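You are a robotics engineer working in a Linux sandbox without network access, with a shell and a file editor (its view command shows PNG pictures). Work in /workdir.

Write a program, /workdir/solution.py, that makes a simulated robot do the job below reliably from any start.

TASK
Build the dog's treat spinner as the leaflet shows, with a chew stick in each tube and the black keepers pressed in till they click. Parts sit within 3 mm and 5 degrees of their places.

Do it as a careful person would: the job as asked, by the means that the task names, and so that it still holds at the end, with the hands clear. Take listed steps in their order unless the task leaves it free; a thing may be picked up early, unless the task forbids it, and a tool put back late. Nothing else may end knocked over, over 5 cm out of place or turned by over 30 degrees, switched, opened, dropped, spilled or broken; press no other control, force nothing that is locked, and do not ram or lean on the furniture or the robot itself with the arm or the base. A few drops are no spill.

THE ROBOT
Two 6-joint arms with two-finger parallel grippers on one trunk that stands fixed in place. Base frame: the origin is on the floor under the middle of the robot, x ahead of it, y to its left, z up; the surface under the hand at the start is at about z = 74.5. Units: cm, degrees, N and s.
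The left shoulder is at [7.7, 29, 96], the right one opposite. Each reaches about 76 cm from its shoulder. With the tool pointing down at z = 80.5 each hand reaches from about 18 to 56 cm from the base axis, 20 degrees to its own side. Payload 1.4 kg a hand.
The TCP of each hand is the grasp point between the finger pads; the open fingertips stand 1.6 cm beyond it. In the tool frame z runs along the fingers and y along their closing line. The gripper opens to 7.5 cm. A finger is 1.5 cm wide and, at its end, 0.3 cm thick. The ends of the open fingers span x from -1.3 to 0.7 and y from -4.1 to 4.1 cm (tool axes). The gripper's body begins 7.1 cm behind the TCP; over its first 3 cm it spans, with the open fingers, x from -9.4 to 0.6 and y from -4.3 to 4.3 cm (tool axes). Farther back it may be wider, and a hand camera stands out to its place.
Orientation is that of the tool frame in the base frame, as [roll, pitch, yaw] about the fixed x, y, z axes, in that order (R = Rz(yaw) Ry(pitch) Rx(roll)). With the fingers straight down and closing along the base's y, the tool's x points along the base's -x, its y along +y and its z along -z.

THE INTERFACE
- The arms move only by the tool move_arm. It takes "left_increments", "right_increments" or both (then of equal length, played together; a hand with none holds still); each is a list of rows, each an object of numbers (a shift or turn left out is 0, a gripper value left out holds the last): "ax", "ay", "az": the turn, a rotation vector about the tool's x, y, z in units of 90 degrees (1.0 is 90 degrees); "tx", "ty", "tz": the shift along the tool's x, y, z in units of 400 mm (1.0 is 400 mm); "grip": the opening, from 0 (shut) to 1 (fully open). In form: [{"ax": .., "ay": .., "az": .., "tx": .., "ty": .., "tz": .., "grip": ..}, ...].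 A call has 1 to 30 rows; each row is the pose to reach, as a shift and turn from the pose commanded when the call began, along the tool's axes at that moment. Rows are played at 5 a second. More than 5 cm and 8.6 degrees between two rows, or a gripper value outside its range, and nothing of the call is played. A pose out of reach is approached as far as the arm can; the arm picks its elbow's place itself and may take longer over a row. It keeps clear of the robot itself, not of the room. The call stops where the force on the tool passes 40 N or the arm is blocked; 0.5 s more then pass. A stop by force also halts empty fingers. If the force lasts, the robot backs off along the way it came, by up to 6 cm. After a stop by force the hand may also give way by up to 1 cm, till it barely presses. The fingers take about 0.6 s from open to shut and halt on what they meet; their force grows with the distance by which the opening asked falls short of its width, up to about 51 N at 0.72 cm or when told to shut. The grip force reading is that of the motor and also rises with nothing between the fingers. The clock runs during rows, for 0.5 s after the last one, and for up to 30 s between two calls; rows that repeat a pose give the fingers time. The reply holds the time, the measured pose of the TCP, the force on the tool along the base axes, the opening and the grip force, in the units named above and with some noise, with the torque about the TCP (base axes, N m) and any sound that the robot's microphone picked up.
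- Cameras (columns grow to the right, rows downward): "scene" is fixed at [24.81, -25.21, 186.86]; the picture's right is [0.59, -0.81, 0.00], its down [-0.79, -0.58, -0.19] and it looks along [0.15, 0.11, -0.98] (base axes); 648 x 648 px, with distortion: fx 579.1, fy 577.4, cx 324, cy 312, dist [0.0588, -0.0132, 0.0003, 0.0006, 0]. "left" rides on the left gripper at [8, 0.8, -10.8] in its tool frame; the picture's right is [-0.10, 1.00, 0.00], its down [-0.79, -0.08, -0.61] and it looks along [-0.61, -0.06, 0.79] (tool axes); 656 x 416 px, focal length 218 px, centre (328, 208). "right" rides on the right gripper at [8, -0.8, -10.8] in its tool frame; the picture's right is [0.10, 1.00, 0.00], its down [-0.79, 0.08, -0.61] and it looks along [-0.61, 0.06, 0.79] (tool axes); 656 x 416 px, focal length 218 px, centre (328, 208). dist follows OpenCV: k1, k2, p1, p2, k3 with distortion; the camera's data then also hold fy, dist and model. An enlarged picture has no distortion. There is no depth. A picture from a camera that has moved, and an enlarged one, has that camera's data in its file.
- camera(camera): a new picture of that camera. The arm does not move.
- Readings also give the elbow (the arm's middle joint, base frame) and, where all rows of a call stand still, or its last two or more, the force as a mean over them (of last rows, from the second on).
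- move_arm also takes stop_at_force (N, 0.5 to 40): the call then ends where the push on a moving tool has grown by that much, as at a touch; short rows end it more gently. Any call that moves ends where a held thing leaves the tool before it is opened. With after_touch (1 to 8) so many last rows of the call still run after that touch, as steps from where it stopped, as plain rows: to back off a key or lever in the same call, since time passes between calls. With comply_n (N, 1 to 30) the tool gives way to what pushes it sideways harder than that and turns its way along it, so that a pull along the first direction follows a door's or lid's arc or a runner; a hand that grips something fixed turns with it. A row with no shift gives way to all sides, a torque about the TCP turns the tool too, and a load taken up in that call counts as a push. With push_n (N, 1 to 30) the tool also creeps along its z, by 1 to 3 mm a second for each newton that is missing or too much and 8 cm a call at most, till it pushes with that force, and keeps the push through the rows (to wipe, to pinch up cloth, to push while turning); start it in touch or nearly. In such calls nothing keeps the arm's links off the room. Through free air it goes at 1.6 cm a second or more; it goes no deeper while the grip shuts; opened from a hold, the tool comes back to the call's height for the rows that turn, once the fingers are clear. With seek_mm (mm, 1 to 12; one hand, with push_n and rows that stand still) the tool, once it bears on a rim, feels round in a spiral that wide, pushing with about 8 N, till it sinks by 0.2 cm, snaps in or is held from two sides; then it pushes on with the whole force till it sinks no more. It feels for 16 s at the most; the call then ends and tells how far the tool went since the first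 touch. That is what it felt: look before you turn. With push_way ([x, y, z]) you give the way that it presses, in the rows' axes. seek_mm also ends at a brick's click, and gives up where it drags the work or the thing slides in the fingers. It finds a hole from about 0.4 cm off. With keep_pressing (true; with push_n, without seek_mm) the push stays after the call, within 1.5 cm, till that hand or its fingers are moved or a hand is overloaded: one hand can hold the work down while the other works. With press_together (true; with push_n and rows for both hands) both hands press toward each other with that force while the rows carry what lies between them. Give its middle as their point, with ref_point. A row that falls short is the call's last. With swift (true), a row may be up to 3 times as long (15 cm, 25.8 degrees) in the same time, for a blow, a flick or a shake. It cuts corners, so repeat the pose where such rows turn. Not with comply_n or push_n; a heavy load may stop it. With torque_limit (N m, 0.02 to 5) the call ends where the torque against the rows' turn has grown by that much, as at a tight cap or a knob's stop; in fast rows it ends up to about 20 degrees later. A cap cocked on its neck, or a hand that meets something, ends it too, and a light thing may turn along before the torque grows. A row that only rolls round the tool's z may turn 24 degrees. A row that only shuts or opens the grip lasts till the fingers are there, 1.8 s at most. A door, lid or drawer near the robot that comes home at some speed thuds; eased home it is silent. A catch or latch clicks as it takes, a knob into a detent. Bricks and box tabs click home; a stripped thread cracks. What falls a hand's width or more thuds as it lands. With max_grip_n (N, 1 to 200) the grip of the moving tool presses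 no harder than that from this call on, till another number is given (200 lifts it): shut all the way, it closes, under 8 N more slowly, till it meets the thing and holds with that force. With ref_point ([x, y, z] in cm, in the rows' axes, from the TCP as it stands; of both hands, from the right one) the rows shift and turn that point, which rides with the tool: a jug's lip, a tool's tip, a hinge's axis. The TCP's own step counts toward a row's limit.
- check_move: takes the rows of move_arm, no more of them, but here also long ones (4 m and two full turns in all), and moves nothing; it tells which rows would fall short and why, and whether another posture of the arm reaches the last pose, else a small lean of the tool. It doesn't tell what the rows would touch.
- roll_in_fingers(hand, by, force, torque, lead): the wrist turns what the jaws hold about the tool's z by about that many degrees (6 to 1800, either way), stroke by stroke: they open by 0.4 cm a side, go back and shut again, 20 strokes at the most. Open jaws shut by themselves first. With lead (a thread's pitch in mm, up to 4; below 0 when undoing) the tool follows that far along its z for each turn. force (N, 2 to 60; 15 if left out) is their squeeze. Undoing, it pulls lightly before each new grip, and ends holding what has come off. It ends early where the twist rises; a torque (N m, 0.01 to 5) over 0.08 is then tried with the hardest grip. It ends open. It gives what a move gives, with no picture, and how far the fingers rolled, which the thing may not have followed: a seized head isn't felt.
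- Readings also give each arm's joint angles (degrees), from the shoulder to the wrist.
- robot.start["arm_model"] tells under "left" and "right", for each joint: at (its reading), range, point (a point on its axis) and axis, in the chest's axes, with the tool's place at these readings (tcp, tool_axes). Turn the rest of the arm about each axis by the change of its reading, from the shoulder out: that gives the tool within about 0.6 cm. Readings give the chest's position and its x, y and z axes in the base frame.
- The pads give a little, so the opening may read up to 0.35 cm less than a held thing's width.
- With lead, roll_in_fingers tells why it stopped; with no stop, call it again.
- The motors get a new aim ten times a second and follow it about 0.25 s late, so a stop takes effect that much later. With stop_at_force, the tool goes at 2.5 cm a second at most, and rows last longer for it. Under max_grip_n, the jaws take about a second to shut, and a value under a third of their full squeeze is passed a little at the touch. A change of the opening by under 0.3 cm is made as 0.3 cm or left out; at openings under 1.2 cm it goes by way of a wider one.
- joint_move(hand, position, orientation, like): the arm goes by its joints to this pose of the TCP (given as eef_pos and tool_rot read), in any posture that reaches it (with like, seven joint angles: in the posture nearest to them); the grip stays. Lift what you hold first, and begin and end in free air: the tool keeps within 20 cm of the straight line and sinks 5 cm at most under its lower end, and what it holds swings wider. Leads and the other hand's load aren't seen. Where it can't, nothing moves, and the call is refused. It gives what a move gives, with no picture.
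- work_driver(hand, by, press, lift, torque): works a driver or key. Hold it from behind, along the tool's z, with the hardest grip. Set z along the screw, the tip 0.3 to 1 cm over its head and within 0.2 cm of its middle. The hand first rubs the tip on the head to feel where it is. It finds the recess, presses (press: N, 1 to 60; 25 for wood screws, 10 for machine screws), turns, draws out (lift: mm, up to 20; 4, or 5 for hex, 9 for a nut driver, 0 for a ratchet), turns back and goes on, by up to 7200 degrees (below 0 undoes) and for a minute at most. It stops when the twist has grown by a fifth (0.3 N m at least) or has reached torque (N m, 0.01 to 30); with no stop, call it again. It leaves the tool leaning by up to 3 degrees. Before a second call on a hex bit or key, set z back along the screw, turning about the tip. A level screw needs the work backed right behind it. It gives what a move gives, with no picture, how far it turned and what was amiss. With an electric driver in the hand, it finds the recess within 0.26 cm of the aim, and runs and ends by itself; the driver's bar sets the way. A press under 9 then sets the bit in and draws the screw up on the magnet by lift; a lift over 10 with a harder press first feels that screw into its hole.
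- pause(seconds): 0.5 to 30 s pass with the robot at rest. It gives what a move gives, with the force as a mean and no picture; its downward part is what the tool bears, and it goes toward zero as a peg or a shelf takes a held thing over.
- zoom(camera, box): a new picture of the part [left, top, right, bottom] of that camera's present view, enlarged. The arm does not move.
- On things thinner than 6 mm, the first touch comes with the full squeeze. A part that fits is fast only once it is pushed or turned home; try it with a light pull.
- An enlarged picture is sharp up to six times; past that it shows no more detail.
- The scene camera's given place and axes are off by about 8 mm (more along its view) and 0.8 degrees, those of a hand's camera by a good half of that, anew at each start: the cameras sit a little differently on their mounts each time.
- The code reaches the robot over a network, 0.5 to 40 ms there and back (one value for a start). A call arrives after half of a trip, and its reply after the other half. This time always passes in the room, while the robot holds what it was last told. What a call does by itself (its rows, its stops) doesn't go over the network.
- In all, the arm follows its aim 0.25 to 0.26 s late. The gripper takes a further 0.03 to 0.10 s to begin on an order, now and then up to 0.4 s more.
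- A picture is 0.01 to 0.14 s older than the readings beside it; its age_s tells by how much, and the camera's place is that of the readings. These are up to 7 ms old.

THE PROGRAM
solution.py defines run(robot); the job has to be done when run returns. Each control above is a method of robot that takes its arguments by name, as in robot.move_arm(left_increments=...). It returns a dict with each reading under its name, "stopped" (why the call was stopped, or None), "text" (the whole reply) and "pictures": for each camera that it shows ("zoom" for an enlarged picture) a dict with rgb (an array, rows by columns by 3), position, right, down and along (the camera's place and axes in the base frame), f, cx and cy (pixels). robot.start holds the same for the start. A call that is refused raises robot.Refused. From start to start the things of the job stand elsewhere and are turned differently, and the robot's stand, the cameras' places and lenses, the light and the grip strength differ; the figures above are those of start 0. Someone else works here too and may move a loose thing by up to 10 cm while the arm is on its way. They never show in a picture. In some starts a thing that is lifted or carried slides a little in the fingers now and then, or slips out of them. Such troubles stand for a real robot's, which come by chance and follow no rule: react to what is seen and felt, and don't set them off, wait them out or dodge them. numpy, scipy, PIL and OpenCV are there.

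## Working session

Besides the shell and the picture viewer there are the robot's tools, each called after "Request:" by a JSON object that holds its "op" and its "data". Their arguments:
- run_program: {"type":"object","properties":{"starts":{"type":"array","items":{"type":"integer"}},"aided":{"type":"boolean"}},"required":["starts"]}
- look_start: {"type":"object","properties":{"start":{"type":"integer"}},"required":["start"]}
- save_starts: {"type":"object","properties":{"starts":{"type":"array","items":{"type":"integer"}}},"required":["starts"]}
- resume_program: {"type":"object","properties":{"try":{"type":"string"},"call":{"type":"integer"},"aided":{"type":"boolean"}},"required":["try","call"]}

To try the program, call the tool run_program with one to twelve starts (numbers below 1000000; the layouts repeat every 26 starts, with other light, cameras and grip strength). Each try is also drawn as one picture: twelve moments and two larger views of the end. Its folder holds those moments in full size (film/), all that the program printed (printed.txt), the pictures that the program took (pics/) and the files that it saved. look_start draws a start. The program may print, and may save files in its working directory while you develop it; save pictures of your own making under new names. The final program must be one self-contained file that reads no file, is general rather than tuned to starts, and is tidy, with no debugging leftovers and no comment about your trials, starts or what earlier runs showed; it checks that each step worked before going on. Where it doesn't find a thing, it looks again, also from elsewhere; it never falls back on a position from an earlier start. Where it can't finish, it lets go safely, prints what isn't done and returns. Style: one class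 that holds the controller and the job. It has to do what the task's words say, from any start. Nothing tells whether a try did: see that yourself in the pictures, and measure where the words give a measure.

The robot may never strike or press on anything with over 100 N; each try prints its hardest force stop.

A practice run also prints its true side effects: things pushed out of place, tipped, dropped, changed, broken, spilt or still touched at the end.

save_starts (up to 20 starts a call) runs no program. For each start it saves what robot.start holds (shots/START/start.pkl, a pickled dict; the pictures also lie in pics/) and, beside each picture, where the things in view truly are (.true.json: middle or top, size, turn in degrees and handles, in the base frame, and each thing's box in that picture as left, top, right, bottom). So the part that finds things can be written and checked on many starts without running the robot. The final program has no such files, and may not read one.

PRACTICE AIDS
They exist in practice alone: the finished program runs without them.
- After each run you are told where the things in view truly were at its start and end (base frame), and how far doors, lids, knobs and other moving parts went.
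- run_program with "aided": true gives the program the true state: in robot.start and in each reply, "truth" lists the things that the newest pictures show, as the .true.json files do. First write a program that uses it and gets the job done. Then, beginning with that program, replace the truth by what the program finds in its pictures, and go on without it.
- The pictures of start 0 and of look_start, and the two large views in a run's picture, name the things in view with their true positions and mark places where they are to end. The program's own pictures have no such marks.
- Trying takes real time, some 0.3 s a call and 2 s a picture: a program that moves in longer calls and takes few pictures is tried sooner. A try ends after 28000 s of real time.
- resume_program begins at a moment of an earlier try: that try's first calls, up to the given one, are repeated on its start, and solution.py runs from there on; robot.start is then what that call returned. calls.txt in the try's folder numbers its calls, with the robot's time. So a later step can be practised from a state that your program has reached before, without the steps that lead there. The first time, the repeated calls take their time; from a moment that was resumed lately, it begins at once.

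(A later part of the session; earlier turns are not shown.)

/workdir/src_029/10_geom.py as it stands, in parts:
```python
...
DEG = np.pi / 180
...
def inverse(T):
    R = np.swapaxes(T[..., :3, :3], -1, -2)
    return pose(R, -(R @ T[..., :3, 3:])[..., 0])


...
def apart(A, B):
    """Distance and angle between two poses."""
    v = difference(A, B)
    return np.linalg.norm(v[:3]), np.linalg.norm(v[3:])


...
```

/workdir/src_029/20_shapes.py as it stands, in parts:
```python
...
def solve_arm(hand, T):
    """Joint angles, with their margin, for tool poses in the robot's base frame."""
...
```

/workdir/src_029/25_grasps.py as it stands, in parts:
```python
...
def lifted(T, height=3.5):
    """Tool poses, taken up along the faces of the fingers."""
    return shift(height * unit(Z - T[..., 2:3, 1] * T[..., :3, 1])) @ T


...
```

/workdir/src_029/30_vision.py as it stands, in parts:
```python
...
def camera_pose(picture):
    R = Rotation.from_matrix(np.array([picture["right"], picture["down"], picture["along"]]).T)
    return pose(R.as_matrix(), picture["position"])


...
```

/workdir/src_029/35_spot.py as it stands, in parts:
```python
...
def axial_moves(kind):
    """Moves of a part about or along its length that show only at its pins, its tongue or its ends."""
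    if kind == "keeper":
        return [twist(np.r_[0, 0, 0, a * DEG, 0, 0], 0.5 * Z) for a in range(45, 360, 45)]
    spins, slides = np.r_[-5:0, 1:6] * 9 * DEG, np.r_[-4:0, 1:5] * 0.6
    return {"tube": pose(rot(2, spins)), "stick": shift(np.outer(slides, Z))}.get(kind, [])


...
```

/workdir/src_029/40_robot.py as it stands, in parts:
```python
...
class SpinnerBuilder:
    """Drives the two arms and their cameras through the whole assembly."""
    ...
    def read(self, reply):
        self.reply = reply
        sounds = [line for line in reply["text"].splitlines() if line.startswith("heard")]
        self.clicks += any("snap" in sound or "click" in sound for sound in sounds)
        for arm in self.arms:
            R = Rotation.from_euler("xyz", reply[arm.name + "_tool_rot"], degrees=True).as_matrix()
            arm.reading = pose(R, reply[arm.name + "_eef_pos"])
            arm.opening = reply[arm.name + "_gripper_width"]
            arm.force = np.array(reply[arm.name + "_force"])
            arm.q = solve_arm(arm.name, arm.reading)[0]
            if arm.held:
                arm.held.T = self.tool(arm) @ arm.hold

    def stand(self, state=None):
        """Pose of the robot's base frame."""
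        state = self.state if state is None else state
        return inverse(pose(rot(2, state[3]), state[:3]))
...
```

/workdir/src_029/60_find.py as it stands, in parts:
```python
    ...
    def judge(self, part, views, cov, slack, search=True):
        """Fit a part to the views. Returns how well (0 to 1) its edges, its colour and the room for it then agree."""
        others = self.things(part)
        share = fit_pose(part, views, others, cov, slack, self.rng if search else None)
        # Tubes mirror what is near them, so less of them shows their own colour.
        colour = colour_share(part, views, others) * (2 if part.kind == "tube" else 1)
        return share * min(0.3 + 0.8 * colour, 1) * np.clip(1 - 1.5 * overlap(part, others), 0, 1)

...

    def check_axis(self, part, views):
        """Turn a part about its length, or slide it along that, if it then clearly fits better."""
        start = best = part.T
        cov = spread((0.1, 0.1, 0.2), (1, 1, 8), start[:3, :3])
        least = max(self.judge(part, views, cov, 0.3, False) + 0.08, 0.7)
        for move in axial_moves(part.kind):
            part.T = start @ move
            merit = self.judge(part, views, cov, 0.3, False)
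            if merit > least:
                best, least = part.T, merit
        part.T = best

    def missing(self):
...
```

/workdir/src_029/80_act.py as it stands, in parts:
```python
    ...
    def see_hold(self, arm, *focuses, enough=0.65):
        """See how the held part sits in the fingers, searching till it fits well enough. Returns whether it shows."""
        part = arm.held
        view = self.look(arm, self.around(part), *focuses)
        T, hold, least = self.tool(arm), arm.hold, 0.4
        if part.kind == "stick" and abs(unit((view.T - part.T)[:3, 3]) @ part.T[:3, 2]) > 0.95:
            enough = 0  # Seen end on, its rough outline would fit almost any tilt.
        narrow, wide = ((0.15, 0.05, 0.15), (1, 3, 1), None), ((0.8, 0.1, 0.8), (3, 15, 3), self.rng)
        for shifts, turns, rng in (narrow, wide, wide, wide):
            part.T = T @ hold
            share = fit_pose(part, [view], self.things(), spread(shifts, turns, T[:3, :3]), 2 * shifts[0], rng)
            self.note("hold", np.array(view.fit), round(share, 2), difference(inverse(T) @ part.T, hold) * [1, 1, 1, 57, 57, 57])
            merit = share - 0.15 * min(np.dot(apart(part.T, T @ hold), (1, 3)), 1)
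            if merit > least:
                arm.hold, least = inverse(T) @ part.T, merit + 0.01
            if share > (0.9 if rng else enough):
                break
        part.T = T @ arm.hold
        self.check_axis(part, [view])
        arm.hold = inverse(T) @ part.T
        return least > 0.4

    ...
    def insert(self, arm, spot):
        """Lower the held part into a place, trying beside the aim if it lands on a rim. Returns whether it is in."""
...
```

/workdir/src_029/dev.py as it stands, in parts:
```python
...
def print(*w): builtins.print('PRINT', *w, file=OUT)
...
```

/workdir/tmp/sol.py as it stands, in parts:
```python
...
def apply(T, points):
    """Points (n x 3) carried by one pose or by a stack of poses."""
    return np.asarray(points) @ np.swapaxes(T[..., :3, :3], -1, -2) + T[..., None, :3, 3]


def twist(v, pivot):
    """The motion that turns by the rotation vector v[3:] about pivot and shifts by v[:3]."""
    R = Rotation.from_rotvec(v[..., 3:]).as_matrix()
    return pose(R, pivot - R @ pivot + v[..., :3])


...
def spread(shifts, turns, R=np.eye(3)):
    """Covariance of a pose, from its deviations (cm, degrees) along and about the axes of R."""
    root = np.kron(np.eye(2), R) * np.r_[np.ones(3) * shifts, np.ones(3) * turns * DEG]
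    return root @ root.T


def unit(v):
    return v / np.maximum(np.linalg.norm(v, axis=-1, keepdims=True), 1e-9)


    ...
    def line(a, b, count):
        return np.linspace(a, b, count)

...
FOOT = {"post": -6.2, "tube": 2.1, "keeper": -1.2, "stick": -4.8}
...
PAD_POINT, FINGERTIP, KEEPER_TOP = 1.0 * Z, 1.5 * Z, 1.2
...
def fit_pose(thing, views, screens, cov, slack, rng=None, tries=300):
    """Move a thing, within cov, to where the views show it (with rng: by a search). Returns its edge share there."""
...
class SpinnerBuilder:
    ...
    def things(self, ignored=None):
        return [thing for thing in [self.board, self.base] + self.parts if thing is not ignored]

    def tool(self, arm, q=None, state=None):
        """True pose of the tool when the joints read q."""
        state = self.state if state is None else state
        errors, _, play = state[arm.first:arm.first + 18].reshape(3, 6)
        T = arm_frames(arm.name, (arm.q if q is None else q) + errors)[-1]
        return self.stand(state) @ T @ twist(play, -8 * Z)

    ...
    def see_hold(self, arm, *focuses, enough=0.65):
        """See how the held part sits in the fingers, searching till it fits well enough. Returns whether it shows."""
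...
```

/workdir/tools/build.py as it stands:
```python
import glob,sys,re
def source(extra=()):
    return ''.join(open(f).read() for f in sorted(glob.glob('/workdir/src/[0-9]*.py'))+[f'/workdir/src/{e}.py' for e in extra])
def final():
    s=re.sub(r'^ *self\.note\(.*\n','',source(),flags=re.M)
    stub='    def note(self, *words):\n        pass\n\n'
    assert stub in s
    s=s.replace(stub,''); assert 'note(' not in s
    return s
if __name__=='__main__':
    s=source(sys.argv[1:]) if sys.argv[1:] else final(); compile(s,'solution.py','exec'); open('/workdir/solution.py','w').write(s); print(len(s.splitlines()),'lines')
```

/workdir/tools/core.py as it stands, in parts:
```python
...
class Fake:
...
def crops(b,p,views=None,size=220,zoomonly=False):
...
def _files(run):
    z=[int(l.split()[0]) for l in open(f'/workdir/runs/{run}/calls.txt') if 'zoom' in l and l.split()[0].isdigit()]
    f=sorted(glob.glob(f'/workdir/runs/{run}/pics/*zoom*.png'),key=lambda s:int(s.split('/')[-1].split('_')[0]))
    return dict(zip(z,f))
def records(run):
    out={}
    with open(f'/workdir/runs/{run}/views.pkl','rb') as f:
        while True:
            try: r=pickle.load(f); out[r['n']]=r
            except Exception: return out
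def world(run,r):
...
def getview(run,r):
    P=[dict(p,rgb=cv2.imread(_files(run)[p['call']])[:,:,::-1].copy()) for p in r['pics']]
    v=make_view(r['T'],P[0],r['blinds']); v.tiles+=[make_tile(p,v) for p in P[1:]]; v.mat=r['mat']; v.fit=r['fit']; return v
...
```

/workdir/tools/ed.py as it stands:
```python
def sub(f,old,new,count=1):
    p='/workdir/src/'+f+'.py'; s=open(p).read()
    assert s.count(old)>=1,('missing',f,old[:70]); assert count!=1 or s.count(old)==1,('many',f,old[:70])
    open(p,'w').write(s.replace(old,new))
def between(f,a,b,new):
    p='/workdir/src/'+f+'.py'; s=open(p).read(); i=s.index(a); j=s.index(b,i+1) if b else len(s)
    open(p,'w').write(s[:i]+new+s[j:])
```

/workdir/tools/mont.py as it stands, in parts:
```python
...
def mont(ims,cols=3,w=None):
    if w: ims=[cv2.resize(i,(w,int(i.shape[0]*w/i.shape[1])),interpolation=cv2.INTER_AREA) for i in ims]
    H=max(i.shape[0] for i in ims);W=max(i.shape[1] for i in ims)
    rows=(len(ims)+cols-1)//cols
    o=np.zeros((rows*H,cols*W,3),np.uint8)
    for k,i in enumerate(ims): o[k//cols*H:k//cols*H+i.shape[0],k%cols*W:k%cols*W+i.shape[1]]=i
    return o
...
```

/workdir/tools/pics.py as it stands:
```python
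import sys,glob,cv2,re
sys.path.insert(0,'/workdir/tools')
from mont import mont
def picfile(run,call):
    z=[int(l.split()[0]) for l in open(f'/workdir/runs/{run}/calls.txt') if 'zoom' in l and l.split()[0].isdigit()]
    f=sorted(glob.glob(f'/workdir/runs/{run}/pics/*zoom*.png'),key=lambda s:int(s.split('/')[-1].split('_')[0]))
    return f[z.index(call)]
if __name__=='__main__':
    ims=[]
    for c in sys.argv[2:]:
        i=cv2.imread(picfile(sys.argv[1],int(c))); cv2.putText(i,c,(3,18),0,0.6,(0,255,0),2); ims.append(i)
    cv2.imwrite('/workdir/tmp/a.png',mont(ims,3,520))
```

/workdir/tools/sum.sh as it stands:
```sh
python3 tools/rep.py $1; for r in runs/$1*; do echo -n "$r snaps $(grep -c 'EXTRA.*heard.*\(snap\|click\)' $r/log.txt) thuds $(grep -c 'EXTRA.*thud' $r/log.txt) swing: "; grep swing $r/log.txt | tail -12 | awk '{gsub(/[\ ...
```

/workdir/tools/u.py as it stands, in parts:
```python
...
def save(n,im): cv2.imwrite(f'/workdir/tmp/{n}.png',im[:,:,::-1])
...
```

View /workdir/tmp/last.png

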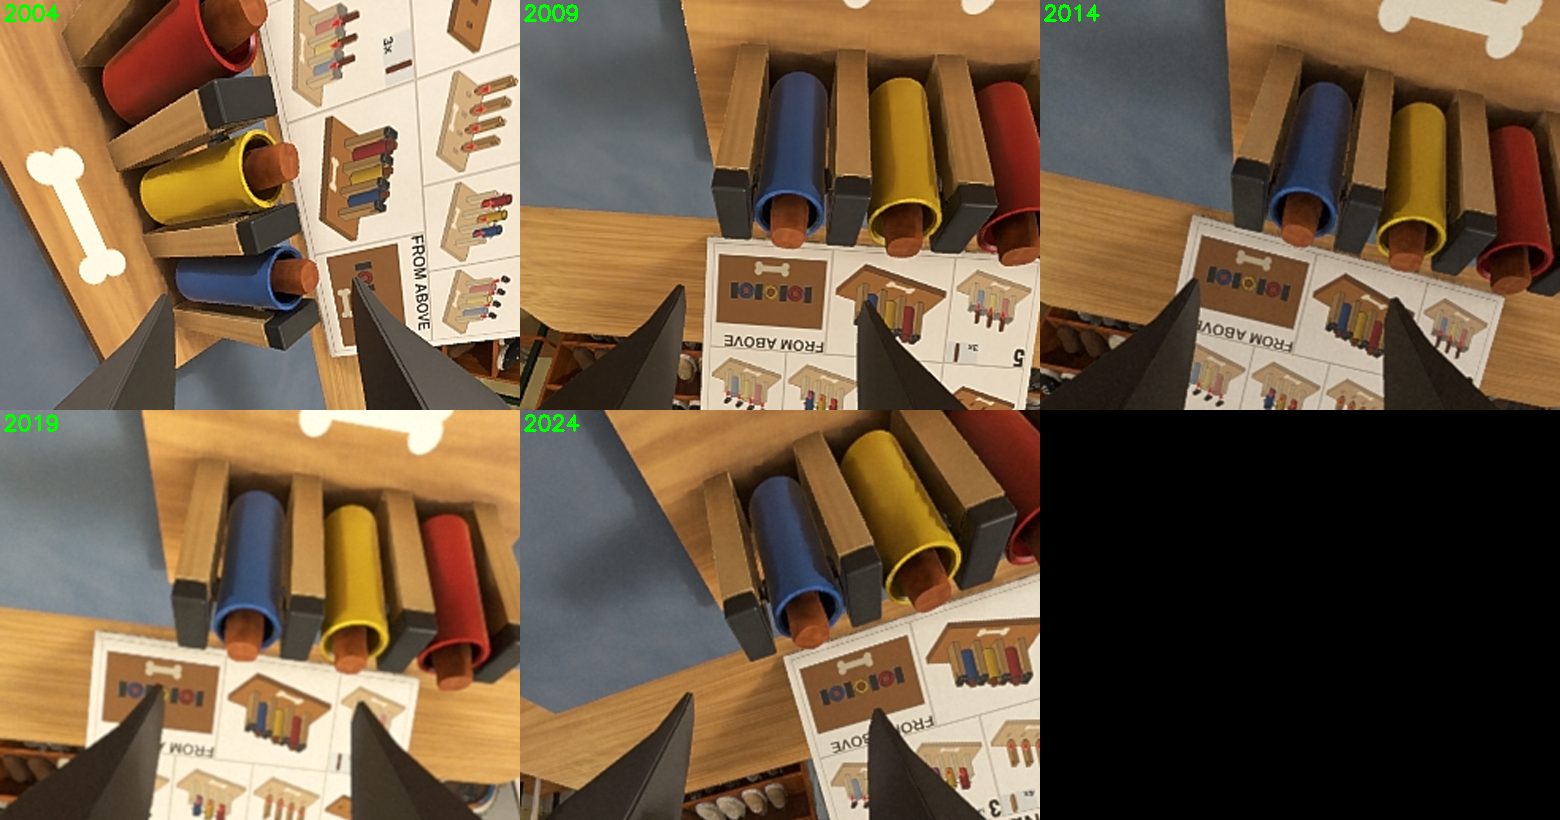

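View /workdir/runs/030_start2014/film.png

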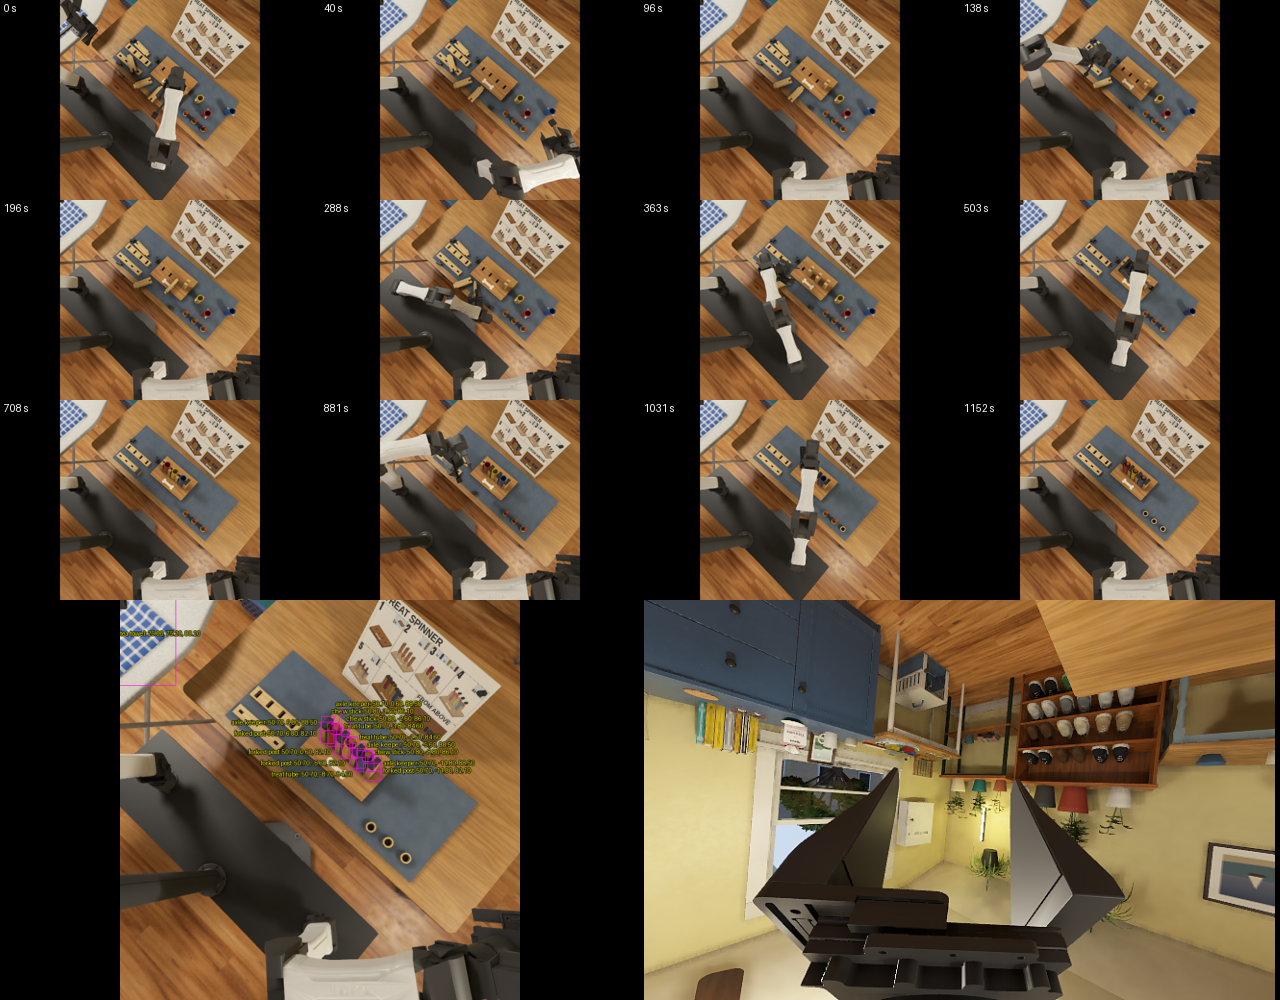

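```bash
cd /workdir && grep -n "pause" runs/030_start2014/calls.txt; cat runs/030_start2014/printed.txt; ls runs/030_start2024/pics | sort -n | tail -4; cp $(ls runs/030_start2024/pics/*.png | sort -t/ -k4 -n | tail -2 | head -1) tmp/a.png; ls runs/030_start2014/pics | sort -n | head -8; cat runs/030_start2014/pics/$(ls runs/030_start2014/pics | sort -n | grep json | sed -n 20p)
```

```text
117:117 147.5 s pause
128:128 158.4 s pause
686:686 876.9 s pause
Stopped: the arm has fallen short
Stopped: stopped in row 4 (left hand): the force on the tool passed its limit at 40 N (the readings are from after the stop); the commanded pose is now the measured one
The post is not where it was.
Stopped: stopped in row 9 (left hand): the held thing left the tool; the commanded pose is now the measured one
The keeper is not where it was.
The spinner is built.
1097_zoom.json
1097_zoom.png
1098_zoom.json
1098_zoom.png
000_left.json
000_left.png
000_right.json
000_right.png
000_scene.json
000_scene.png
004_zoom.json
004_zoom.png
{"position": [42.45, -18.59, 114.85], "right": [0.9597, -0.1288, 0.2498], "down": [-0.2173, -0.9037, 0.3689], "along": [0.1782, -0.4083, -0.8953], "f": 436.2, "cx": 430.0, "cy": 406.0, "age_s": 0.026}
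```

View /workdir/tmp/a.png

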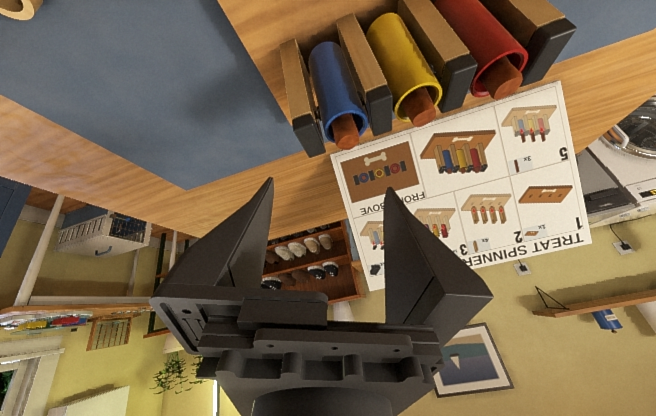

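```bash
cd /workdir && sed -n 75,135p runs/030_start2014/calls.txt | tr '\n' ';'; echo; ls runs/030_start2014/pics | grep png | sort -n | sed -n 55,90p | tr '\n' ' '; cat tools/core.py | head -60
```

```text
75 102.0 s move_arm;76 102.0 s zoom;77 102.0 s zoom;78 103.1 s move_arm;79 105.1 s move_arm;80 106.3 s move_arm;81 107.6 s move_arm;82 107.6 s zoom;83 107.6 s zoom;84 113.5 s move_arm;85 113.5 s zoom;86 113.5 s zoom;87 114.9 s move_arm;88 114.9 s zoom;89 114.9 s zoom;90 115.0 s zoom;91 116.0 s move_arm;92 116.9 s move_arm;93 117.6 s move_arm;94 118.3 s move_arm;95 118.3 s zoom;96 118.3 s zoom;97 118.4 s zoom;98 119.6 s move_arm;99 120.9 s move_arm;100 120.9 s zoom;101 120.9 s zoom;102 123.9 s move_arm;103 130.6 s move_arm;104 134.5 s move_arm;105 134.5 s zoom;106 134.5 s zoom;107 135.9 s move_arm;108 137.9 s move_arm;109 139.0 s move_arm;110 140.3 s move_arm;111 140.3 s zoom;112 140.3 s zoom;113 144.1 s move_arm;114 144.1 s zoom;115 144.1 s zoom;116 146.0 s move_arm;117 147.5 s pause;118 148.8 s move_arm;119 150.6 s move_arm;120 150.6 s zoom;121 150.6 s zoom;122 153.1 s move_arm;123 153.1 s zoom;124 153.1 s zoom;125 153.1 s zoom;126 155.1 s move_arm;127 156.9 s move_arm;128 158.4 s pause;129 159.7 s move_arm;130 161.5 s move_arm;131 161.5 s zoom;132 161.5 s zoom;133 163.3 s move_arm;134 163.3 s zoom;135 163.3 s zoom;
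111_zoom.png 112_zoom.png 116_zoom.png 117_zoom.png 122_zoom.png 123_zoom.png 129_zoom.png 130_zoom.png 132_zoom.png 133_zoom.png 139_zoom.png 140_zoom.png 142_zoom.png 143_zoom.png 144_zoom.png 151_zoom.png 152_zoom.png 154_zoom.png 155_zoom.png 156_zoom.png 166_zoom.png 167_zoom.png 168_zoom.png 171_zoom.png 172_zoom.png 173_zoom.png 179_zoom.png 180_zoom.png 181_zoom.png 185_zoom.png 186_zoom.png 187_zoom.png 193_zoom.png 194_zoom.png 195_zoom.png 202_zoom.png import os
os.environ['OPENBLAS_NUM_THREADS']='1'
import glob,sys
sys.path.insert(0,'/workdir/tools')
from u import *
import build
_t='/workdir/tmp/sol%d.tmp'%os.getpid(); _f=open(_t,'w'); _f.write(build.source()); _f.close(); os.replace(_t,'/workdir/tmp/sol.py'); sys.path.insert(0,'/workdir/tmp')
from sol import *
def draw(tile,seen,motion=np.eye(4),edges=True,col=(255,0,255),im=None):
    if im is None:
        im=(255*(tile.rgb/255).clip(0,1)**0.75).astype(np.uint8).copy(); im[tile.free==0]//=2
        if edges: im[tile.pixels[:,1],tile.pixels[:,0]]=(0,255,255)
    for s in seen:
        if s.tile is tile:
            for q in project(tile,apply(inverse(tile.view.T)@motion,s.points)): cv2.circle(im,tuple(int(v*16) for v in q.clip(-999,9999)),20,col,-1,cv2.LINE_AA,4)
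    return im
def tool(h,r): return pose(Rotation.from_euler('xyz',r[h+'_tool_rot'],degrees=True).as_matrix(),r[h+'_eef_pos'])

KIND={'forked post':'post','axle keeper':'keeper','treat tube':'tube','chew stick':'stick'}
class Fake:
    def __init__(s,n): s.start=start(n%26)
def load_survey(run):
    n=int(run.split('start')[1]); st,cov,V=pickle.load(open(f'/workdir/runs/{run}/survey.pkl','rb'))
    b=SpinnerBuilder(Fake(n)); b.state=st if len(st)==43 else np.insert(st,4,[0,0,0]); views=[]
    for T,bl,pics in V:
        v=make_view(T,pics[0],bl); v.tiles+=[make_tile(p,v) for p in pics[1:]]; v.mat=np.median(colours_at(MAT_POINTS,v,b.things()),0); views.append(v)
    return b,views,n%26
def truth(n):
    c=np.r_[centre(n),75.3]
    return [(KIND[t['name']],np.array(t['centre'])-c,t['tilt']) for t in things(n) if t['name'] in KIND]
def crops(b,p,views=None,size=220,zoomonly=False):
    out=[]
    for s in sightings(p,views or p.views,b.things()):
        if zoomonly and s.tile is s.tile.view.tiles[0]: continue
        uv=project(s.tile,apply(inverse(s.tile.view.T),s.points)); c=(uv.min(0)+uv.max(0))/2; r=np.ptp(uv,axis=0).max()*.7+4; k=size/2/r
        M=np.array([[k,0,size/2-k*c[0]],[0,k,size/2-k*c[1]]]); im=cv2.warpAffine(draw(s.tile,[],edges=False),M,(size,size))
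        for q in (s.tile.edges@M[:,:2].T+M[:,2]).round().astype(int):
            if 0<=q.min() and q.max()<size: im[q[1],q[0]]=(0,255,255)
        for q in uv@M[:,:2].T+M[:,2]: cv2.circle(im,tuple(int(v*16) for v in q),14,(255,0,255),-1,cv2.LINE_AA,4)
        out.append(im)
    return out

import pics as _pics, functools
@functools.lru_cache(None)
def _files(run):
    z=[int(l.split()[0]) for l in open(f'/workdir/runs/{run}/calls.txt') if 'zoom' in l and l.split()[0].isdigit()]
    f=sorted(glob.glob(f'/workdir/runs/{run}/pics/*zoom*.png'),key=lambda s:int(s.split('/')[-1].split('_')[0]))
    return dict(zip(z,f))
def records(run):
    out={}
    with open(f'/workdir/runs/{run}/views.pkl','rb') as f:
        while True:
            try: r=pickle.load(f); out[r['n']]=r
            except Exception: return out
def world(run,r):
    b=SpinnerBuilder(Fake(int(run.split('start')[1]))); b.state=r['state'].copy(); b.cov=r['before'][1].copy(); b.base.T=b.base_pose(b.state)
    for seat in itertools.chain(*b.seats.values()): seat.T=b.base.T@seat.on_base
    arm=b.arms[r['arm']=='right']; arm.q=r['q']; arm.opening=r['opening']; b.other(arm).q=REST[b.other(arm).name]
    for kind,colour,T,seat,held in r['parts']:
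        p=Record(kind=kind,colour=colour,shape=SHAPES[kind],T=T,seat=None,done=False,failed=[],checked=True); b.parts.append(p)
```

```bash
cd /workdir && cat > tools/raw.py <<'E'
import sys; sys.path.insert(0,'/workdir/tools')
from core import *
import core
run=sys.argv[1]; F=core._files(run); ims=[]
for a in sys.argv[2:]:
    im=cv2.imread(F[int(a)])[...,::-1].copy(); cv2.putText(im,a,(3,18),0,0.6,(0,255,0),2); ims.append(im)
save('a',mont(ims,2 if len(ims)<5 else 3,656 if len(ims)<5 else 520))
E
python3 tools/raw.py 030_start2014 105 111 114 120 123 125 131 134 135
python3 - <<'E'
import sys,json; sys.path.insert(0,'/workdir/tools')
from core import *
import core
run='030_start2014'; F=core._files(run)
b=SpinnerBuilder(Fake(2014)); arm=b.arms[0]
np.set_printoptions(precision=1,suppress=True)
for n in (105,111,114,120,123,131,134):
    p=json.load(open(F[n][:-3]+'json')); T=camera_pose(p)@inverse(arm.mount); q,m=solve_arm('left',T); print(n,T[:3,3],q/DEG,m)
E
```

```text
105 [45.2 18.7 85. ] [-19.7  18.2  28.6 -79.4  13.4  18.4] 44.91521642228802
111 [45.4 18.8 84.5] [-19.1  18.8  29.  -80.5  12.5  18.1] 45.09865509068763
114 [52.5 -4.7 88.1] [-42.9  50.7 -28.5 -57.3  30.5  36.2] 16.34899009928138
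120 [50.8 -4.8 87.6] [-43.7  50.6 -29.  -52.7  29.   37.2] 16.13584874463053
123 [51.7 -4.8 86.4] [-43.6  50.8 -25.1 -59.9  30.9  35.9] 18.088462619016273
131 [50.9 -4.5 87.1] [-43.4  50.9 -28.5 -53.4  28.9  36.1] 16.376926633808704
134 [50.6 -5.2 85.3] [-43.6  52.3 -27.2 -55.8  27.5  37.7] 17.007731000015756
```

View /workdir/tmp/a.png

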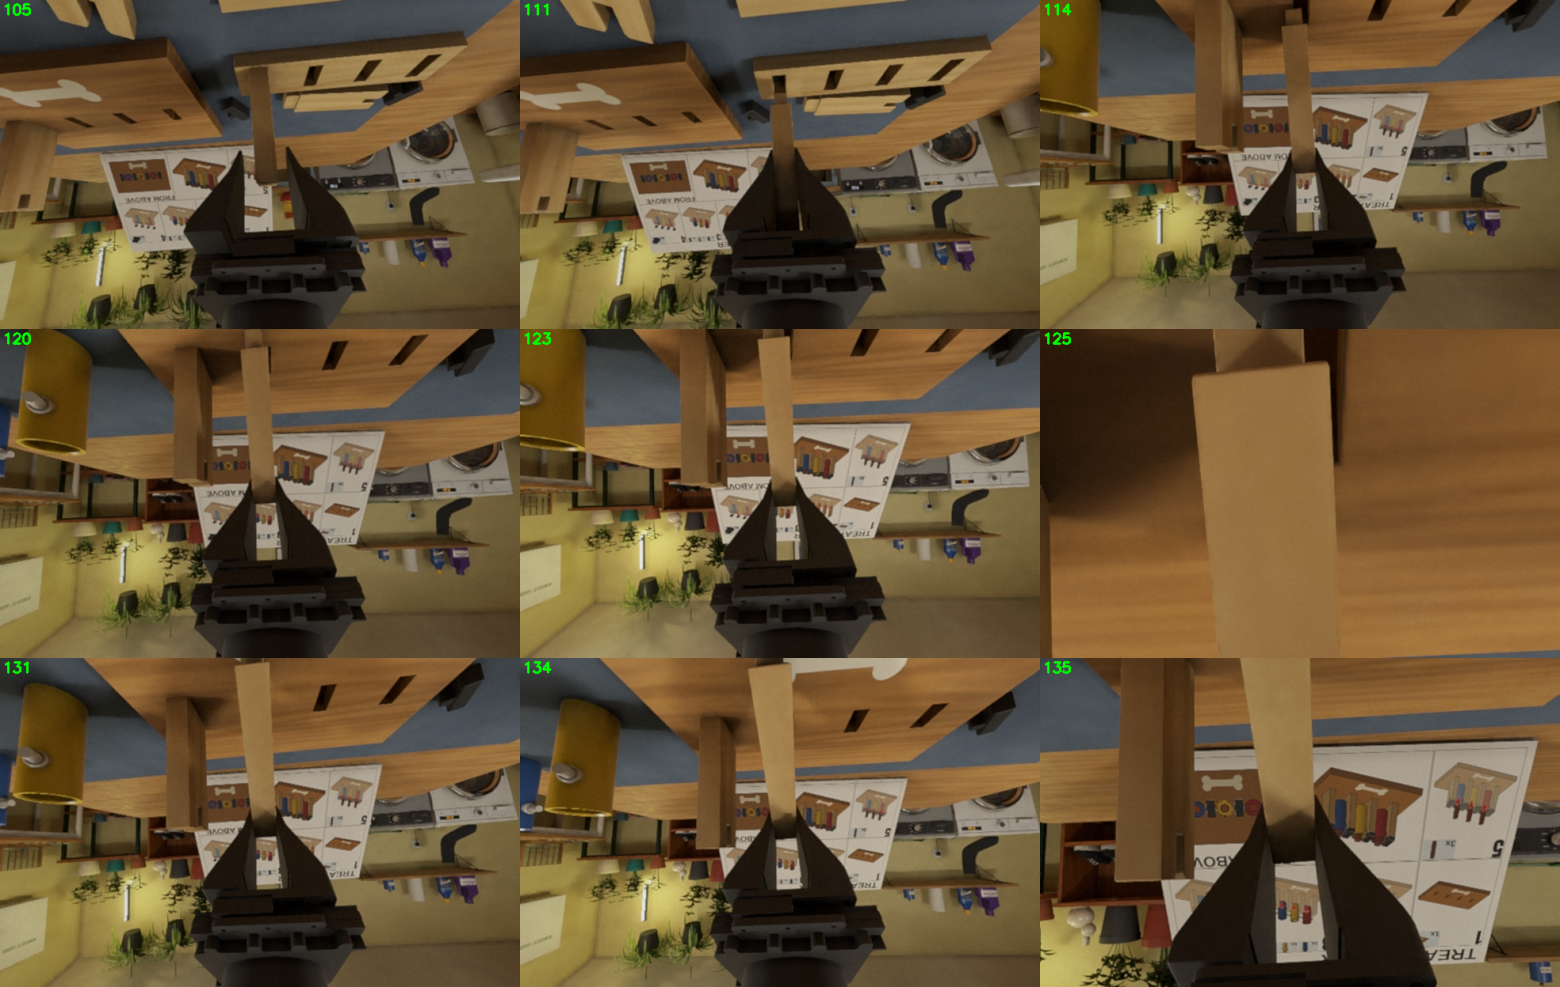

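```bash
cd /workdir && cp solution.py tmp/final_030.py && grep -n "1700" src/dev.py | cut -c1-200 && sed -i 's/1700/190/' src/dev.py && python3 tools/build.py dev && sed -i 's/> 190/> 1700/;s/>190/>1700/' src/dev.py && grep -c 1700 src/dev.py; sed -n 60,90p tools/core.py; ls -t tmp/*.py | head
```

```text
13:            if s.n == 1700: raise SystemExit
2046 lines
0
        p=Record(kind=kind,colour=colour,shape=SHAPES[kind],T=T,seat=None,done=False,failed=[],checked=True); b.parts.append(p)
        if seat is not None:
            p.seat=min(b.seats[kind],key=lambda s:abs(s.on_base[1,3]-seat[1,3])); p.seat.part=p; p.done=True; p.on_base=inverse(b.base.T)@T
        if held: arm.held,arm.hold=p,r['hold']
    return b,arm
def getview(run,r):
    P=[dict(p,rgb=cv2.imread(_files(run)[p['call']])[:,:,::-1].copy()) for p in r['pics']]
    v=make_view(r['T'],P[0],r['blinds']); v.tiles+=[make_tile(p,v) for p in P[1:]]; v.mat=r['mat']; v.fit=r['fit']; return v
def overlay(b,v,things=None,edges=False):
    seen=[s for t in things or b.things() for s in sightings(t,[v],b.things())]
    return [draw(t,seen,edges=edges) for t in v.tiles]
def true_poses(run,R):
    """per record: true centres of parts in the frame of the estimated base, via the true base"""
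    base=np.r_[centre(int(run.split('start')[1])%26),75.3]; out={}
    for n,r in R.items():
        for t in r['truth'] or []:
            if t['name']=='spinner base': base=np.r_[t['centre'][:2],75.3]
        out[n]=[(KIND[t['name']],np.array(t['centre'])-base+np.r_[r['state'][4:6],0],t) for t in r['truth'] or [] if t['name'] in KIND]
    return out
tmp/final_030.py
tmp/sol.py
tmp/kf3.py
tmp/kf.py
tmp/sv.py
tmp/sv2.py
tmp/rr.py
tmp/dev_plain.py
tmp/rs.py
tmp/tr.py
```

Request:
{"op": "run_program", "data": {"starts": [2014]}}

```text
start 2014: the program ran to its end; ended at 235 s after 190 calls; force stops 0; side effects: none; picture: runs/031_start2014/film.png
truly, at the start (base frame, cm): forked post middle [39.2, 25.1, 77.3], turned 14.0 degrees; forked post middle [51.8, 27.5, 76.2], turned 77.0 degrees; forked post middle [34.4, 10.3, 76.2], turned -16.0 degrees; forked post middle [35.3, -1.2, 76.2], turned 0.0 degrees; treat tube middle [45.8, -32.6, 80.0], turned 23.0 degrees; chew stick middle [38.2, -23.5, 80.1], turned -90.0 degrees; treat tube middle [49.9, -23.7, 80.0], turned -27.0 degrees; chew stick middle [38.2, -30.5, 80.1], turned -90.0 degrees; treat tube middle [56.3, -42.1, 80.0], turned -106.0 degrees; chew stick middle [38.2, -37.5, 80.1], turned -90.0 degrees; axle keeper middle [34.2, 31.8, 76.2], turned 146.0 degrees; axle keeper middle [51.9, 36.5, 76.2], turned 7.0 degrees; axle keeper middle [53.2, 14.5, 76.2], turned -62.0 degrees; axle keeper middle [34.9, -14.1, 76.2], turned -167.0 degrees; spinner base middle [50.7, -2.5, 76.4], turned -90.0 degrees; tea towel middle [25.0, 75.2, 88.2], its own corners [[8.3, 86.5, 88.0], [8.5, 86.1, 88.2], [9.2, 86.2, 88.3], [9.6, 86.2, 88.6]], 27% lying open
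truly, at the end (base frame, cm): forked post middle [50.7, -11.8, 82.1], turned -90.0 degrees; forked post middle [50.7, 0.6, 82.1], turned -89.0 degrees; forked post middle [37.2, -7.5, 76.2], turned 19.0 degrees; forked post middle [50.7, -5.6, 82.1], turned -90.0 degrees; treat tube middle [45.8, -32.6, 80.0], turned 23.0 degrees; chew stick middle [38.2, -23.5, 80.1], turned -90.0 degrees; treat tube middle [49.9, -23.7, 80.0], turned -27.0 degrees; chew stick middle [38.2, -30.5, 80.1], turned -90.0 degrees; treat tube middle [56.3, -42.1, 80.0], turned -106.0 degrees; chew stick middle [38.2, -37.5, 80.1], turned -90.0 degrees; axle keeper middle [34.2, 31.8, 76.2], turned 145.0 degrees; axle keeper middle [51.9, 36.5, 76.2], turned 7.0 degrees; axle keeper middle [53.2, 14.5, 76.2], turned -62.0 degrees; axle keeper middle [34.9, -14.1, 76.2], turned -166.0 degrees; spinner base middle [50.7, -2.5, 76.4], turned -90.0 degrees; spinner work board middle [50.7, -2.5, 75.9], turned -90.0 degrees
```

```bash
cd /workdir && sed -i 's/s.n == 190/s.n == 1700/' src/dev.py && grep -c 1700 src/dev.py; bash tools/sum.sh 031; cat tmp/kf3.py; nproc; ls -d runs/02[5-9]* | tr '\n' ' '; df -h /workdir | tail -1
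```

```text
1
031_start2014: 42pR>S 74pL>w 102pL>S 136pL>S 168pR>w CRASH ^^^^^^^^^^^^^^^^ | SystemExit |  END190 cpu25 639MB
runs/031_start2014 snaps 0 thuds 0 swing: 
import sys; sys.path.insert(0,'tools')
from core import *
K=os.environ['K']; out=[]
for run in sys.argv[1:]:
    if run=='028_start124': continue
    R=records(run)
    lines=open(f'runs/{run}/log.txt').read().splitlines()
    ns=sorted({int(l.split()[0]) for l in lines if ' track '+K in l or ' hold ' in l})
    multi=collections.Counter(int(l.split()[0]) for l in lines if ' track ' in l)
    lasthold=-9
    for n in ns:
        if n not in R or n<46 or multi[n]>2: continue
        r=R[n]; b,arm=world(run,r)
        v=None
        if arm.held:
            p=arm.held; first=n-lasthold>9; lasthold=n
            if p.kind!=K or not first: continue
        else:
            v=getview(run,r); t=v.tiles[-1]
            cand=[p for p in b.parts if p.kind==K]
            p=min(cand,key=lambda p:np.linalg.norm(project(t,apply(inverse(v.T),[p.T[:3,3]]))[0]-np.array(t.free.shape[::-1])/2))
            if p.seat: continue
        v=v or getview(run,r)
        fit_pose(p,[v],b.things(p),spread(0.2,2),0.3); T0=p.T; cov=spread((0.1,0.1,0.2),(1,1,8),T0[:3,:3]); ms=[]
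        for mv in [np.eye(4)]+list(look_alikes(K)):
            p.T=T0@mv; ms.append(b.judge(p,[v],cov,0.3,False))
        print(run,n,'held' if arm.held else 'free','%.2f %d %.2f'%(ms[0],np.argmax(ms[1:]),max(ms[1:])),'gain %.2f'%(max(ms[1:])-ms[0]),T0[:3,3],T0[2,:3],flush=True)
2
runs/025_start104 runs/025_start110 runs/025_start111 runs/025_start112 runs/025_start113 runs/026_start114 runs/026_start115 runs/026_start116 runs/026_start117 runs/026_start123 runs/027_start116 runs/027_start118 runs/027_start119 runs/027_start120 runs/027_start121 runs/028_start119 runs/028_start122 runs/028_start124 runs/028_start125 runs/028_start126 runs/029_start127 runs/029_start128 runs/029_start129 runs/029_start130 runs/029_start131 /dev/vda        252G  9.0G   73G  11% /
```

```bash
cd /workdir && cat > tmp/sl.py <<'E'
import sys; sys.path.insert(0,'tools')
from core import *
import sol
np.set_printoptions(precision=2,suppress=True)
rng=np.random.default_rng(1); res=collections.defaultdict(list); K=os.environ.get('K','post tube stick keeper').split()
for run in sys.argv[1:]:
    R=records(run); ns=sorted(R); prev=0
    for n in ns:
        r=R[n]; held=any(p[4] for p in r['parts']); prev=prev+1 if held else 0
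        if prev!=2: continue
        b,arm=world(run,r); p=arm.held
        if p is None or p.kind not in K: continue
        v=getview(run,r); b.look=lambda *a:v
        T=b.tool(arm); p.T=T@arm.hold; s=fit_pose(p,[v],b.things(),spread((0.15,0.05,0.15),(1,3,1),T[:3,:3]),0.3)
        if s<0.8: continue
        T0=p.T; up=unit(Z-T[2,1]*T[:3,1]); line=[]
        for d in ((0,1.3,2.2,3.1,4.2) if p.kind!='keeper' else (0,0.7,1.3)):
            arm.hold=inverse(T)@twist(np.r_[d*up,rng.normal()*3*DEG*T[:3,1]*(d>0)],apply(T,[PAD_POINT])[0])@T0; p.T=T@arm.hold
            b.see_hold(arm); e=np.linalg.norm(apply(p.T-T0,[FOOT[p.kind]*Z])); res[p.kind,d].append(e); line.append(e)
        if max(line)>0.5: print(run,n,p.kind,np.array(line),'axis.up %.2f'%(T0[:3,2]@up),flush=True)
for k in sorted(res): print(k,len(res[k]),'bad',(np.array(res[k])>0.5).sum())
E
(time python3 tmp/sl.py 029_start127 029_start128 029_start129 029_start131) 2>&1 | grep -v "^029" 
```

```text
('keeper', 0) 22 bad 0
('keeper', 0.7) 22 bad 4
('keeper', 1.3) 22 bad 0
('post', 0) 23 bad 0
('post', 1.3) 23 bad 4
('post', 2.2) 23 bad 12
('post', 3.1) 23 bad 15
('post', 4.2) 23 bad 20
('stick', 0) 15 bad 0
('stick', 1.3) 15 bad 7
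('stick', 2.2) 15 bad 10
('stick', 3.1) 15 bad 15
('stick', 4.2) 15 bad 15
('tube', 0) 16 bad 0
('tube', 1.3) 16 bad 0
('tube', 2.2) 16 bad 2
('tube', 3.1) 16 bad 8
('tube', 4.2) 16 bad 11

real	0m40.854s
user	0m40.178s
sys	0m0.724s
```

```bash
cd /workdir && python3 - <<'E'
import sys; sys.path.insert(0,'tools')
from ed import *
sub('60_find','''    def check_axis(self, part, views):
        """Turn a part about its length, or slide it along that, if it then clearly fits better."""
        start = best = part.T
        cov = spread((0.1, 0.1, 0.2), (1, 1, 8), start[:3, :3])
        least = max(self.judge(part, views, cov, 0.3, False) + 0.08, 0.7)
        for move in axial_moves(part.kind):
            part.T = start @ move
            merit = self.judge(part, views, cov, 0.3, False)
            if merit > least:
                best, least = part.T, merit
        part.T = best
''','''    def prefer(self, part, views, poses, cov):
        """Move a part to one of the poses, or near it within cov, if it clearly fits better there."""
        best = part.T
        least = max(self.judge(part, views, cov, 0.3, False) + 0.08, 0.7)
        for T in poses:
            part.T = T
            merit = self.judge(part, views, cov, 0.3, False)
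            if merit > least:
                best, least = part.T, merit
        part.T = best

    def check_axis(self, part, views):
        """See whether a part is turned about its length or shifted along it."""
        poses = [part.T @ move for move in axial_moves(part.kind)]
        self.prefer(part, views, poses, spread((0.1, 0.1, 0.2), (1, 1, 8), part.T[:3, :3]))
''')
sub('80_act','''        T, hold, least = self.tool(arm), arm.hold, 0.4
''','''        T = self.tool(arm)
        slid = lifted(T, -0.7 * np.arange(1, 7)[:, None]) @ arm.hold
        self.prefer(part, [view], slid, spread((0.3, 0.05, 0.3), (1, 5, 1), T[:3, :3]))
        hold, least = inverse(T) @ part.T, 0.4
''')
E
(time python3 tmp/sl.py 029_start127 029_start128 029_start129 029_start131) 2>&1 | grep -v "^029.*stick"
```

```text
029_start128 158 post [0.05 0.04 0.19 3.17 4.33] axis.up 1.00
029_start128 234 post [0.02 1.08 2.2  3.16 4.2 ] axis.up 1.00
029_start128 253 post [0.01 1.35 2.36 3.26 4.53] axis.up 1.00
029_start128 283 post [0.   2.14 0.01 2.68 0.  ] axis.up -0.01
029_start128 901 keeper [0.01 0.04 0.64] axis.up 1.00
029_start129 307 tube [0.   0.   0.   3.54 0.  ] axis.up 0.00
029_start129 574 keeper [0.05 0.49 0.59] axis.up -0.01
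029_start131 181 post [0.   0.01 2.2  0.   0.  ] axis.up 1.00
029_start131 289 tube [0.   0.49 0.01 0.51 0.01] axis.up 1.00
('keeper', 0) 22 bad 0
('keeper', 0.7) 22 bad 0
('keeper', 1.3) 22 bad 2
('post', 0) 23 bad 0
('post', 1.3) 23 bad 3
('post', 2.2) 23 bad 3
('post', 3.1) 23 bad 4
('post', 4.2) 23 bad 3
('stick', 0) 15 bad 0
('stick', 1.3) 15 bad 4
('stick', 2.2) 15 bad 3
('stick', 3.1) 15 bad 6
('stick', 4.2) 15 bad 1
('tube', 0) 16 bad 0
('tube', 1.3) 16 bad 0
('tube', 2.2) 16 bad 0
('tube', 3.1) 16 bad 2
('tube', 4.2) 16 bad 0

real	0m51.739s
user	0m51.419s
sys	0m0.460s
```

```bash
cd /workdir && cat > tmp/sl2.py <<'E'
import sys; sys.path.insert(0,'tools')
from core import *
import time
np.set_printoptions(precision=2,suppress=True)
cnt=collections.Counter()
for run in sys.argv[1:]:
    R=records(run); ns=sorted(R); prev=0
    for n,n2 in zip(ns,ns[1:]):
        r=R[n]; held=any(p[4] for p in r['parts']); prev=prev+1 if held else 0
        if not held: continue
        b,arm=world(run,r); p=arm.held
        if p is None: continue
        v=getview(run,r); b.look=lambda *a:v
        T=b.tool(arm); h0=arm.hold; p.T=T0=T@h0; cnt[p.kind]+=1
        log=[]; orig=b.prefer
        def spy(part,views,poses,cov):
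            a=part.T; orig(part,views,poses,cov); log.append(apart(a,part.T)[0])
        b.prefer=spy; b.see_hold(arm); new=p.T
        if log[0]>0:
            m_new=b.judge(p,[v],spread(0.02,0.1),0.2,False)
            k=[0]
            def skip(*a):
                k[0]+=1
                if k[0]>1: orig(*a)
            b.prefer=skip; arm.hold=h0; p.T=T0; b.see_hold(arm); old=p.T; m_old=b.judge(p,[v],spread(0.02,0.1),0.2,False)
            f=lambda A,B: np.linalg.norm(apply(A-B,[FOOT[p.kind]*Z]))
            print(run,n,p.kind,'view',prev,'jump %.2f new %.2f old %.2f diff %.2f merits %.2f %.2f'%(log[0],f(new,T0),f(old,T0),f(new,old),m_new,m_old),flush=True)
print(cnt)
E
(python3 tmp/sl2.py 029_start127 029_start128 029_start129 029_start131 029_start130 027_start118 > tmp/o1.txt 2>&1 &  python3 tmp/sl2.py 025_start110 025_start113 026_start116 026_start123 028_start119 028_start125 > tmp/o2.txt 2>&1; wait); cat tmp/o1.txt tmp/o2.txt
```

```text
029_start127 137 post view 1 jump 0.31 new 0.33 old 0.17 diff 0.36 merits 0.91 0.76
029_start127 166 post view 1 jump 1.67 new 1.66 old 1.66 diff 0.00 merits 0.85 0.85
029_start128 130 post view 2 jump 0.11 new 0.07 old 0.04 diff 0.09 merits 0.91 0.90
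029_start129 226 tube view 1 jump 0.40 new 0.25 old 0.10 diff 0.15 merits 0.80 0.73
029_start131 597 keeper view 1 jump 0.50 new 0.74 old 0.04 diff 0.72 merits 0.88 0.77
027_start118 74 post view 1 jump 0.24 new 0.51 old 0.51 diff 0.01 merits 0.80 0.80
027_start118 78 post view 2 jump 0.60 new 0.58 old 0.02 diff 0.57 merits 0.77 0.81
Counter({'keeper': 210, 'post': 160, 'stick': 137, 'tube': 103})
025_start110 350 post view 2 jump 0.28 new 0.54 old 0.23 diff 0.36 merits 0.80 0.65
026_start116 328 tube view 2 jump 0.65 new 0.64 old 0.47 diff 0.26 merits 0.85 0.87
026_start116 866 stick view 1 jump 1.99 new 1.99 old 1.89 diff 0.17 merits 0.87 0.87
026_start116 870 stick view 2 jump 2.05 new 2.06 old 2.42 diff 0.50 merits 0.85 0.84
026_start116 874 stick view 3 jump 0.58 new 0.64 old 0.55 diff 0.24 merits 0.74 0.76
028_start119 198 post view 1 jump 0.17 new 0.17 old 0.14 diff 0.10 merits 0.94 0.84
028_start119 252 tube view 1 jump 0.38 new 0.38 old 0.37 diff 0.00 merits 0.86 0.86
028_start125 959 keeper view 1 jump 0.52 new 0.54 old 0.39 diff 0.38 merits 0.70 0.82
Counter({'keeper': 263, 'stick': 171, 'post': 170, 'tube': 92})
```

```bash
cd /workdir && python3 - <<'E'
import sys; sys.path.insert(0,'tools')
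from ed import *
sub('80_act','''        T = self.tool(arm)
        slid = lifted(T, -0.7 * np.arange(1, 7)[:, None]) @ arm.hold
        self.prefer(part, [view], slid, spread((0.3, 0.05, 0.3), (1, 5, 1), T[:3, :3]))
        hold, least = inverse(T) @ part.T, 0.4
''','''        T, hold, least = self.tool(arm), arm.hold, 0.4
''')
sub('80_act','''        part.T = T @ arm.hold
        self.check_axis(part, [view])
''','''        part.T, slid = T @ arm.hold, lifted(T, -0.7 * np.arange(1, 7)[:, None]) @ hold
        self.prefer(part, [view], slid, spread((0.3, 0.05, 0.3), (1, 5, 1), T[:3, :3]))
        self.check_axis(part, [view])
''')
E
python3 tmp/sl.py 029_start127 029_start128 029_start129 029_start131 2>&1 | grep -v "^029" | tr '\n' ';' &
python3 tmp/sl2.py 029_start127 029_start131 027_start118 026_start116 028_start125 025_start110 > tmp/o1.txt; wait; echo; cat tmp/o1.txt
```

```text
('keeper', 0) 22 bad 0;('keeper', 0.7) 22 bad 2;('keeper', 1.3) 22 bad 0;('post', 0) 23 bad 0;('post', 1.3) 23 bad 3;('post', 2.2) 23 bad 4;('post', 3.1) 23 bad 4;('post', 4.2) 23 bad 4;('stick', 0) 15 bad 0;('stick', 1.3) 15 bad 3;('stick', 2.2) 15 bad 4;('stick', 3.1) 15 bad 9;('stick', 4.2) 15 bad 1;('tube', 0) 16 bad 0;('tube', 1.3) 16 bad 0;('tube', 2.2) 16 bad 1;('tube', 3.1) 16 bad 1;('tube', 4.2) 16 bad 0;
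029_start127 137 post view 1 jump 0.17 new 0.34 old 0.17 diff 0.36 merits 0.92 0.76
029_start131 597 keeper view 1 jump 0.49 new 0.74 old 0.04 diff 0.72 merits 0.88 0.77
027_start118 78 post view 2 jump 0.59 new 0.60 old 0.02 diff 0.59 merits 0.78 0.81
026_start116 866 stick view 1 jump 1.99 new 1.99 old 1.89 diff 0.16 merits 0.87 0.87
026_start116 870 stick view 2 jump 2.04 new 2.06 old 1.83 diff 0.51 merits 0.83 0.81
026_start116 874 stick view 3 jump 0.61 new 0.61 old 0.55 diff 0.15 merits 0.73 0.76
025_start110 350 post view 2 jump 0.14 new 0.54 old 0.23 diff 0.36 merits 0.78 0.65
Counter({'keeper': 255, 'post': 164, 'stick': 159, 'tube': 99})
```

```bash
cd /workdir && cat > tmp/sl3.py <<'E'
import sys; sys.path.insert(0,'tools')
from core import *
ims=[]
for a in sys.argv[1:]:
    run,n=a.split(':'); r=records(run)[int(n)]; b,arm=world(run,r); p=arm.held; v=getview(run,r); b.look=lambda *a:v
    p.T=b.tool(arm)@arm.hold; c=crops(b,p,[v],380); ims+=c[-1:]
    b.see_hold(arm); ims+=crops(b,p,[v],380)[-1:]
save('a',mont(ims,4,380))
E
python3 tmp/sl3.py 029_start131:597 027_start118:78 026_start116:866 026_start116:870
```

```text
(no output)
```

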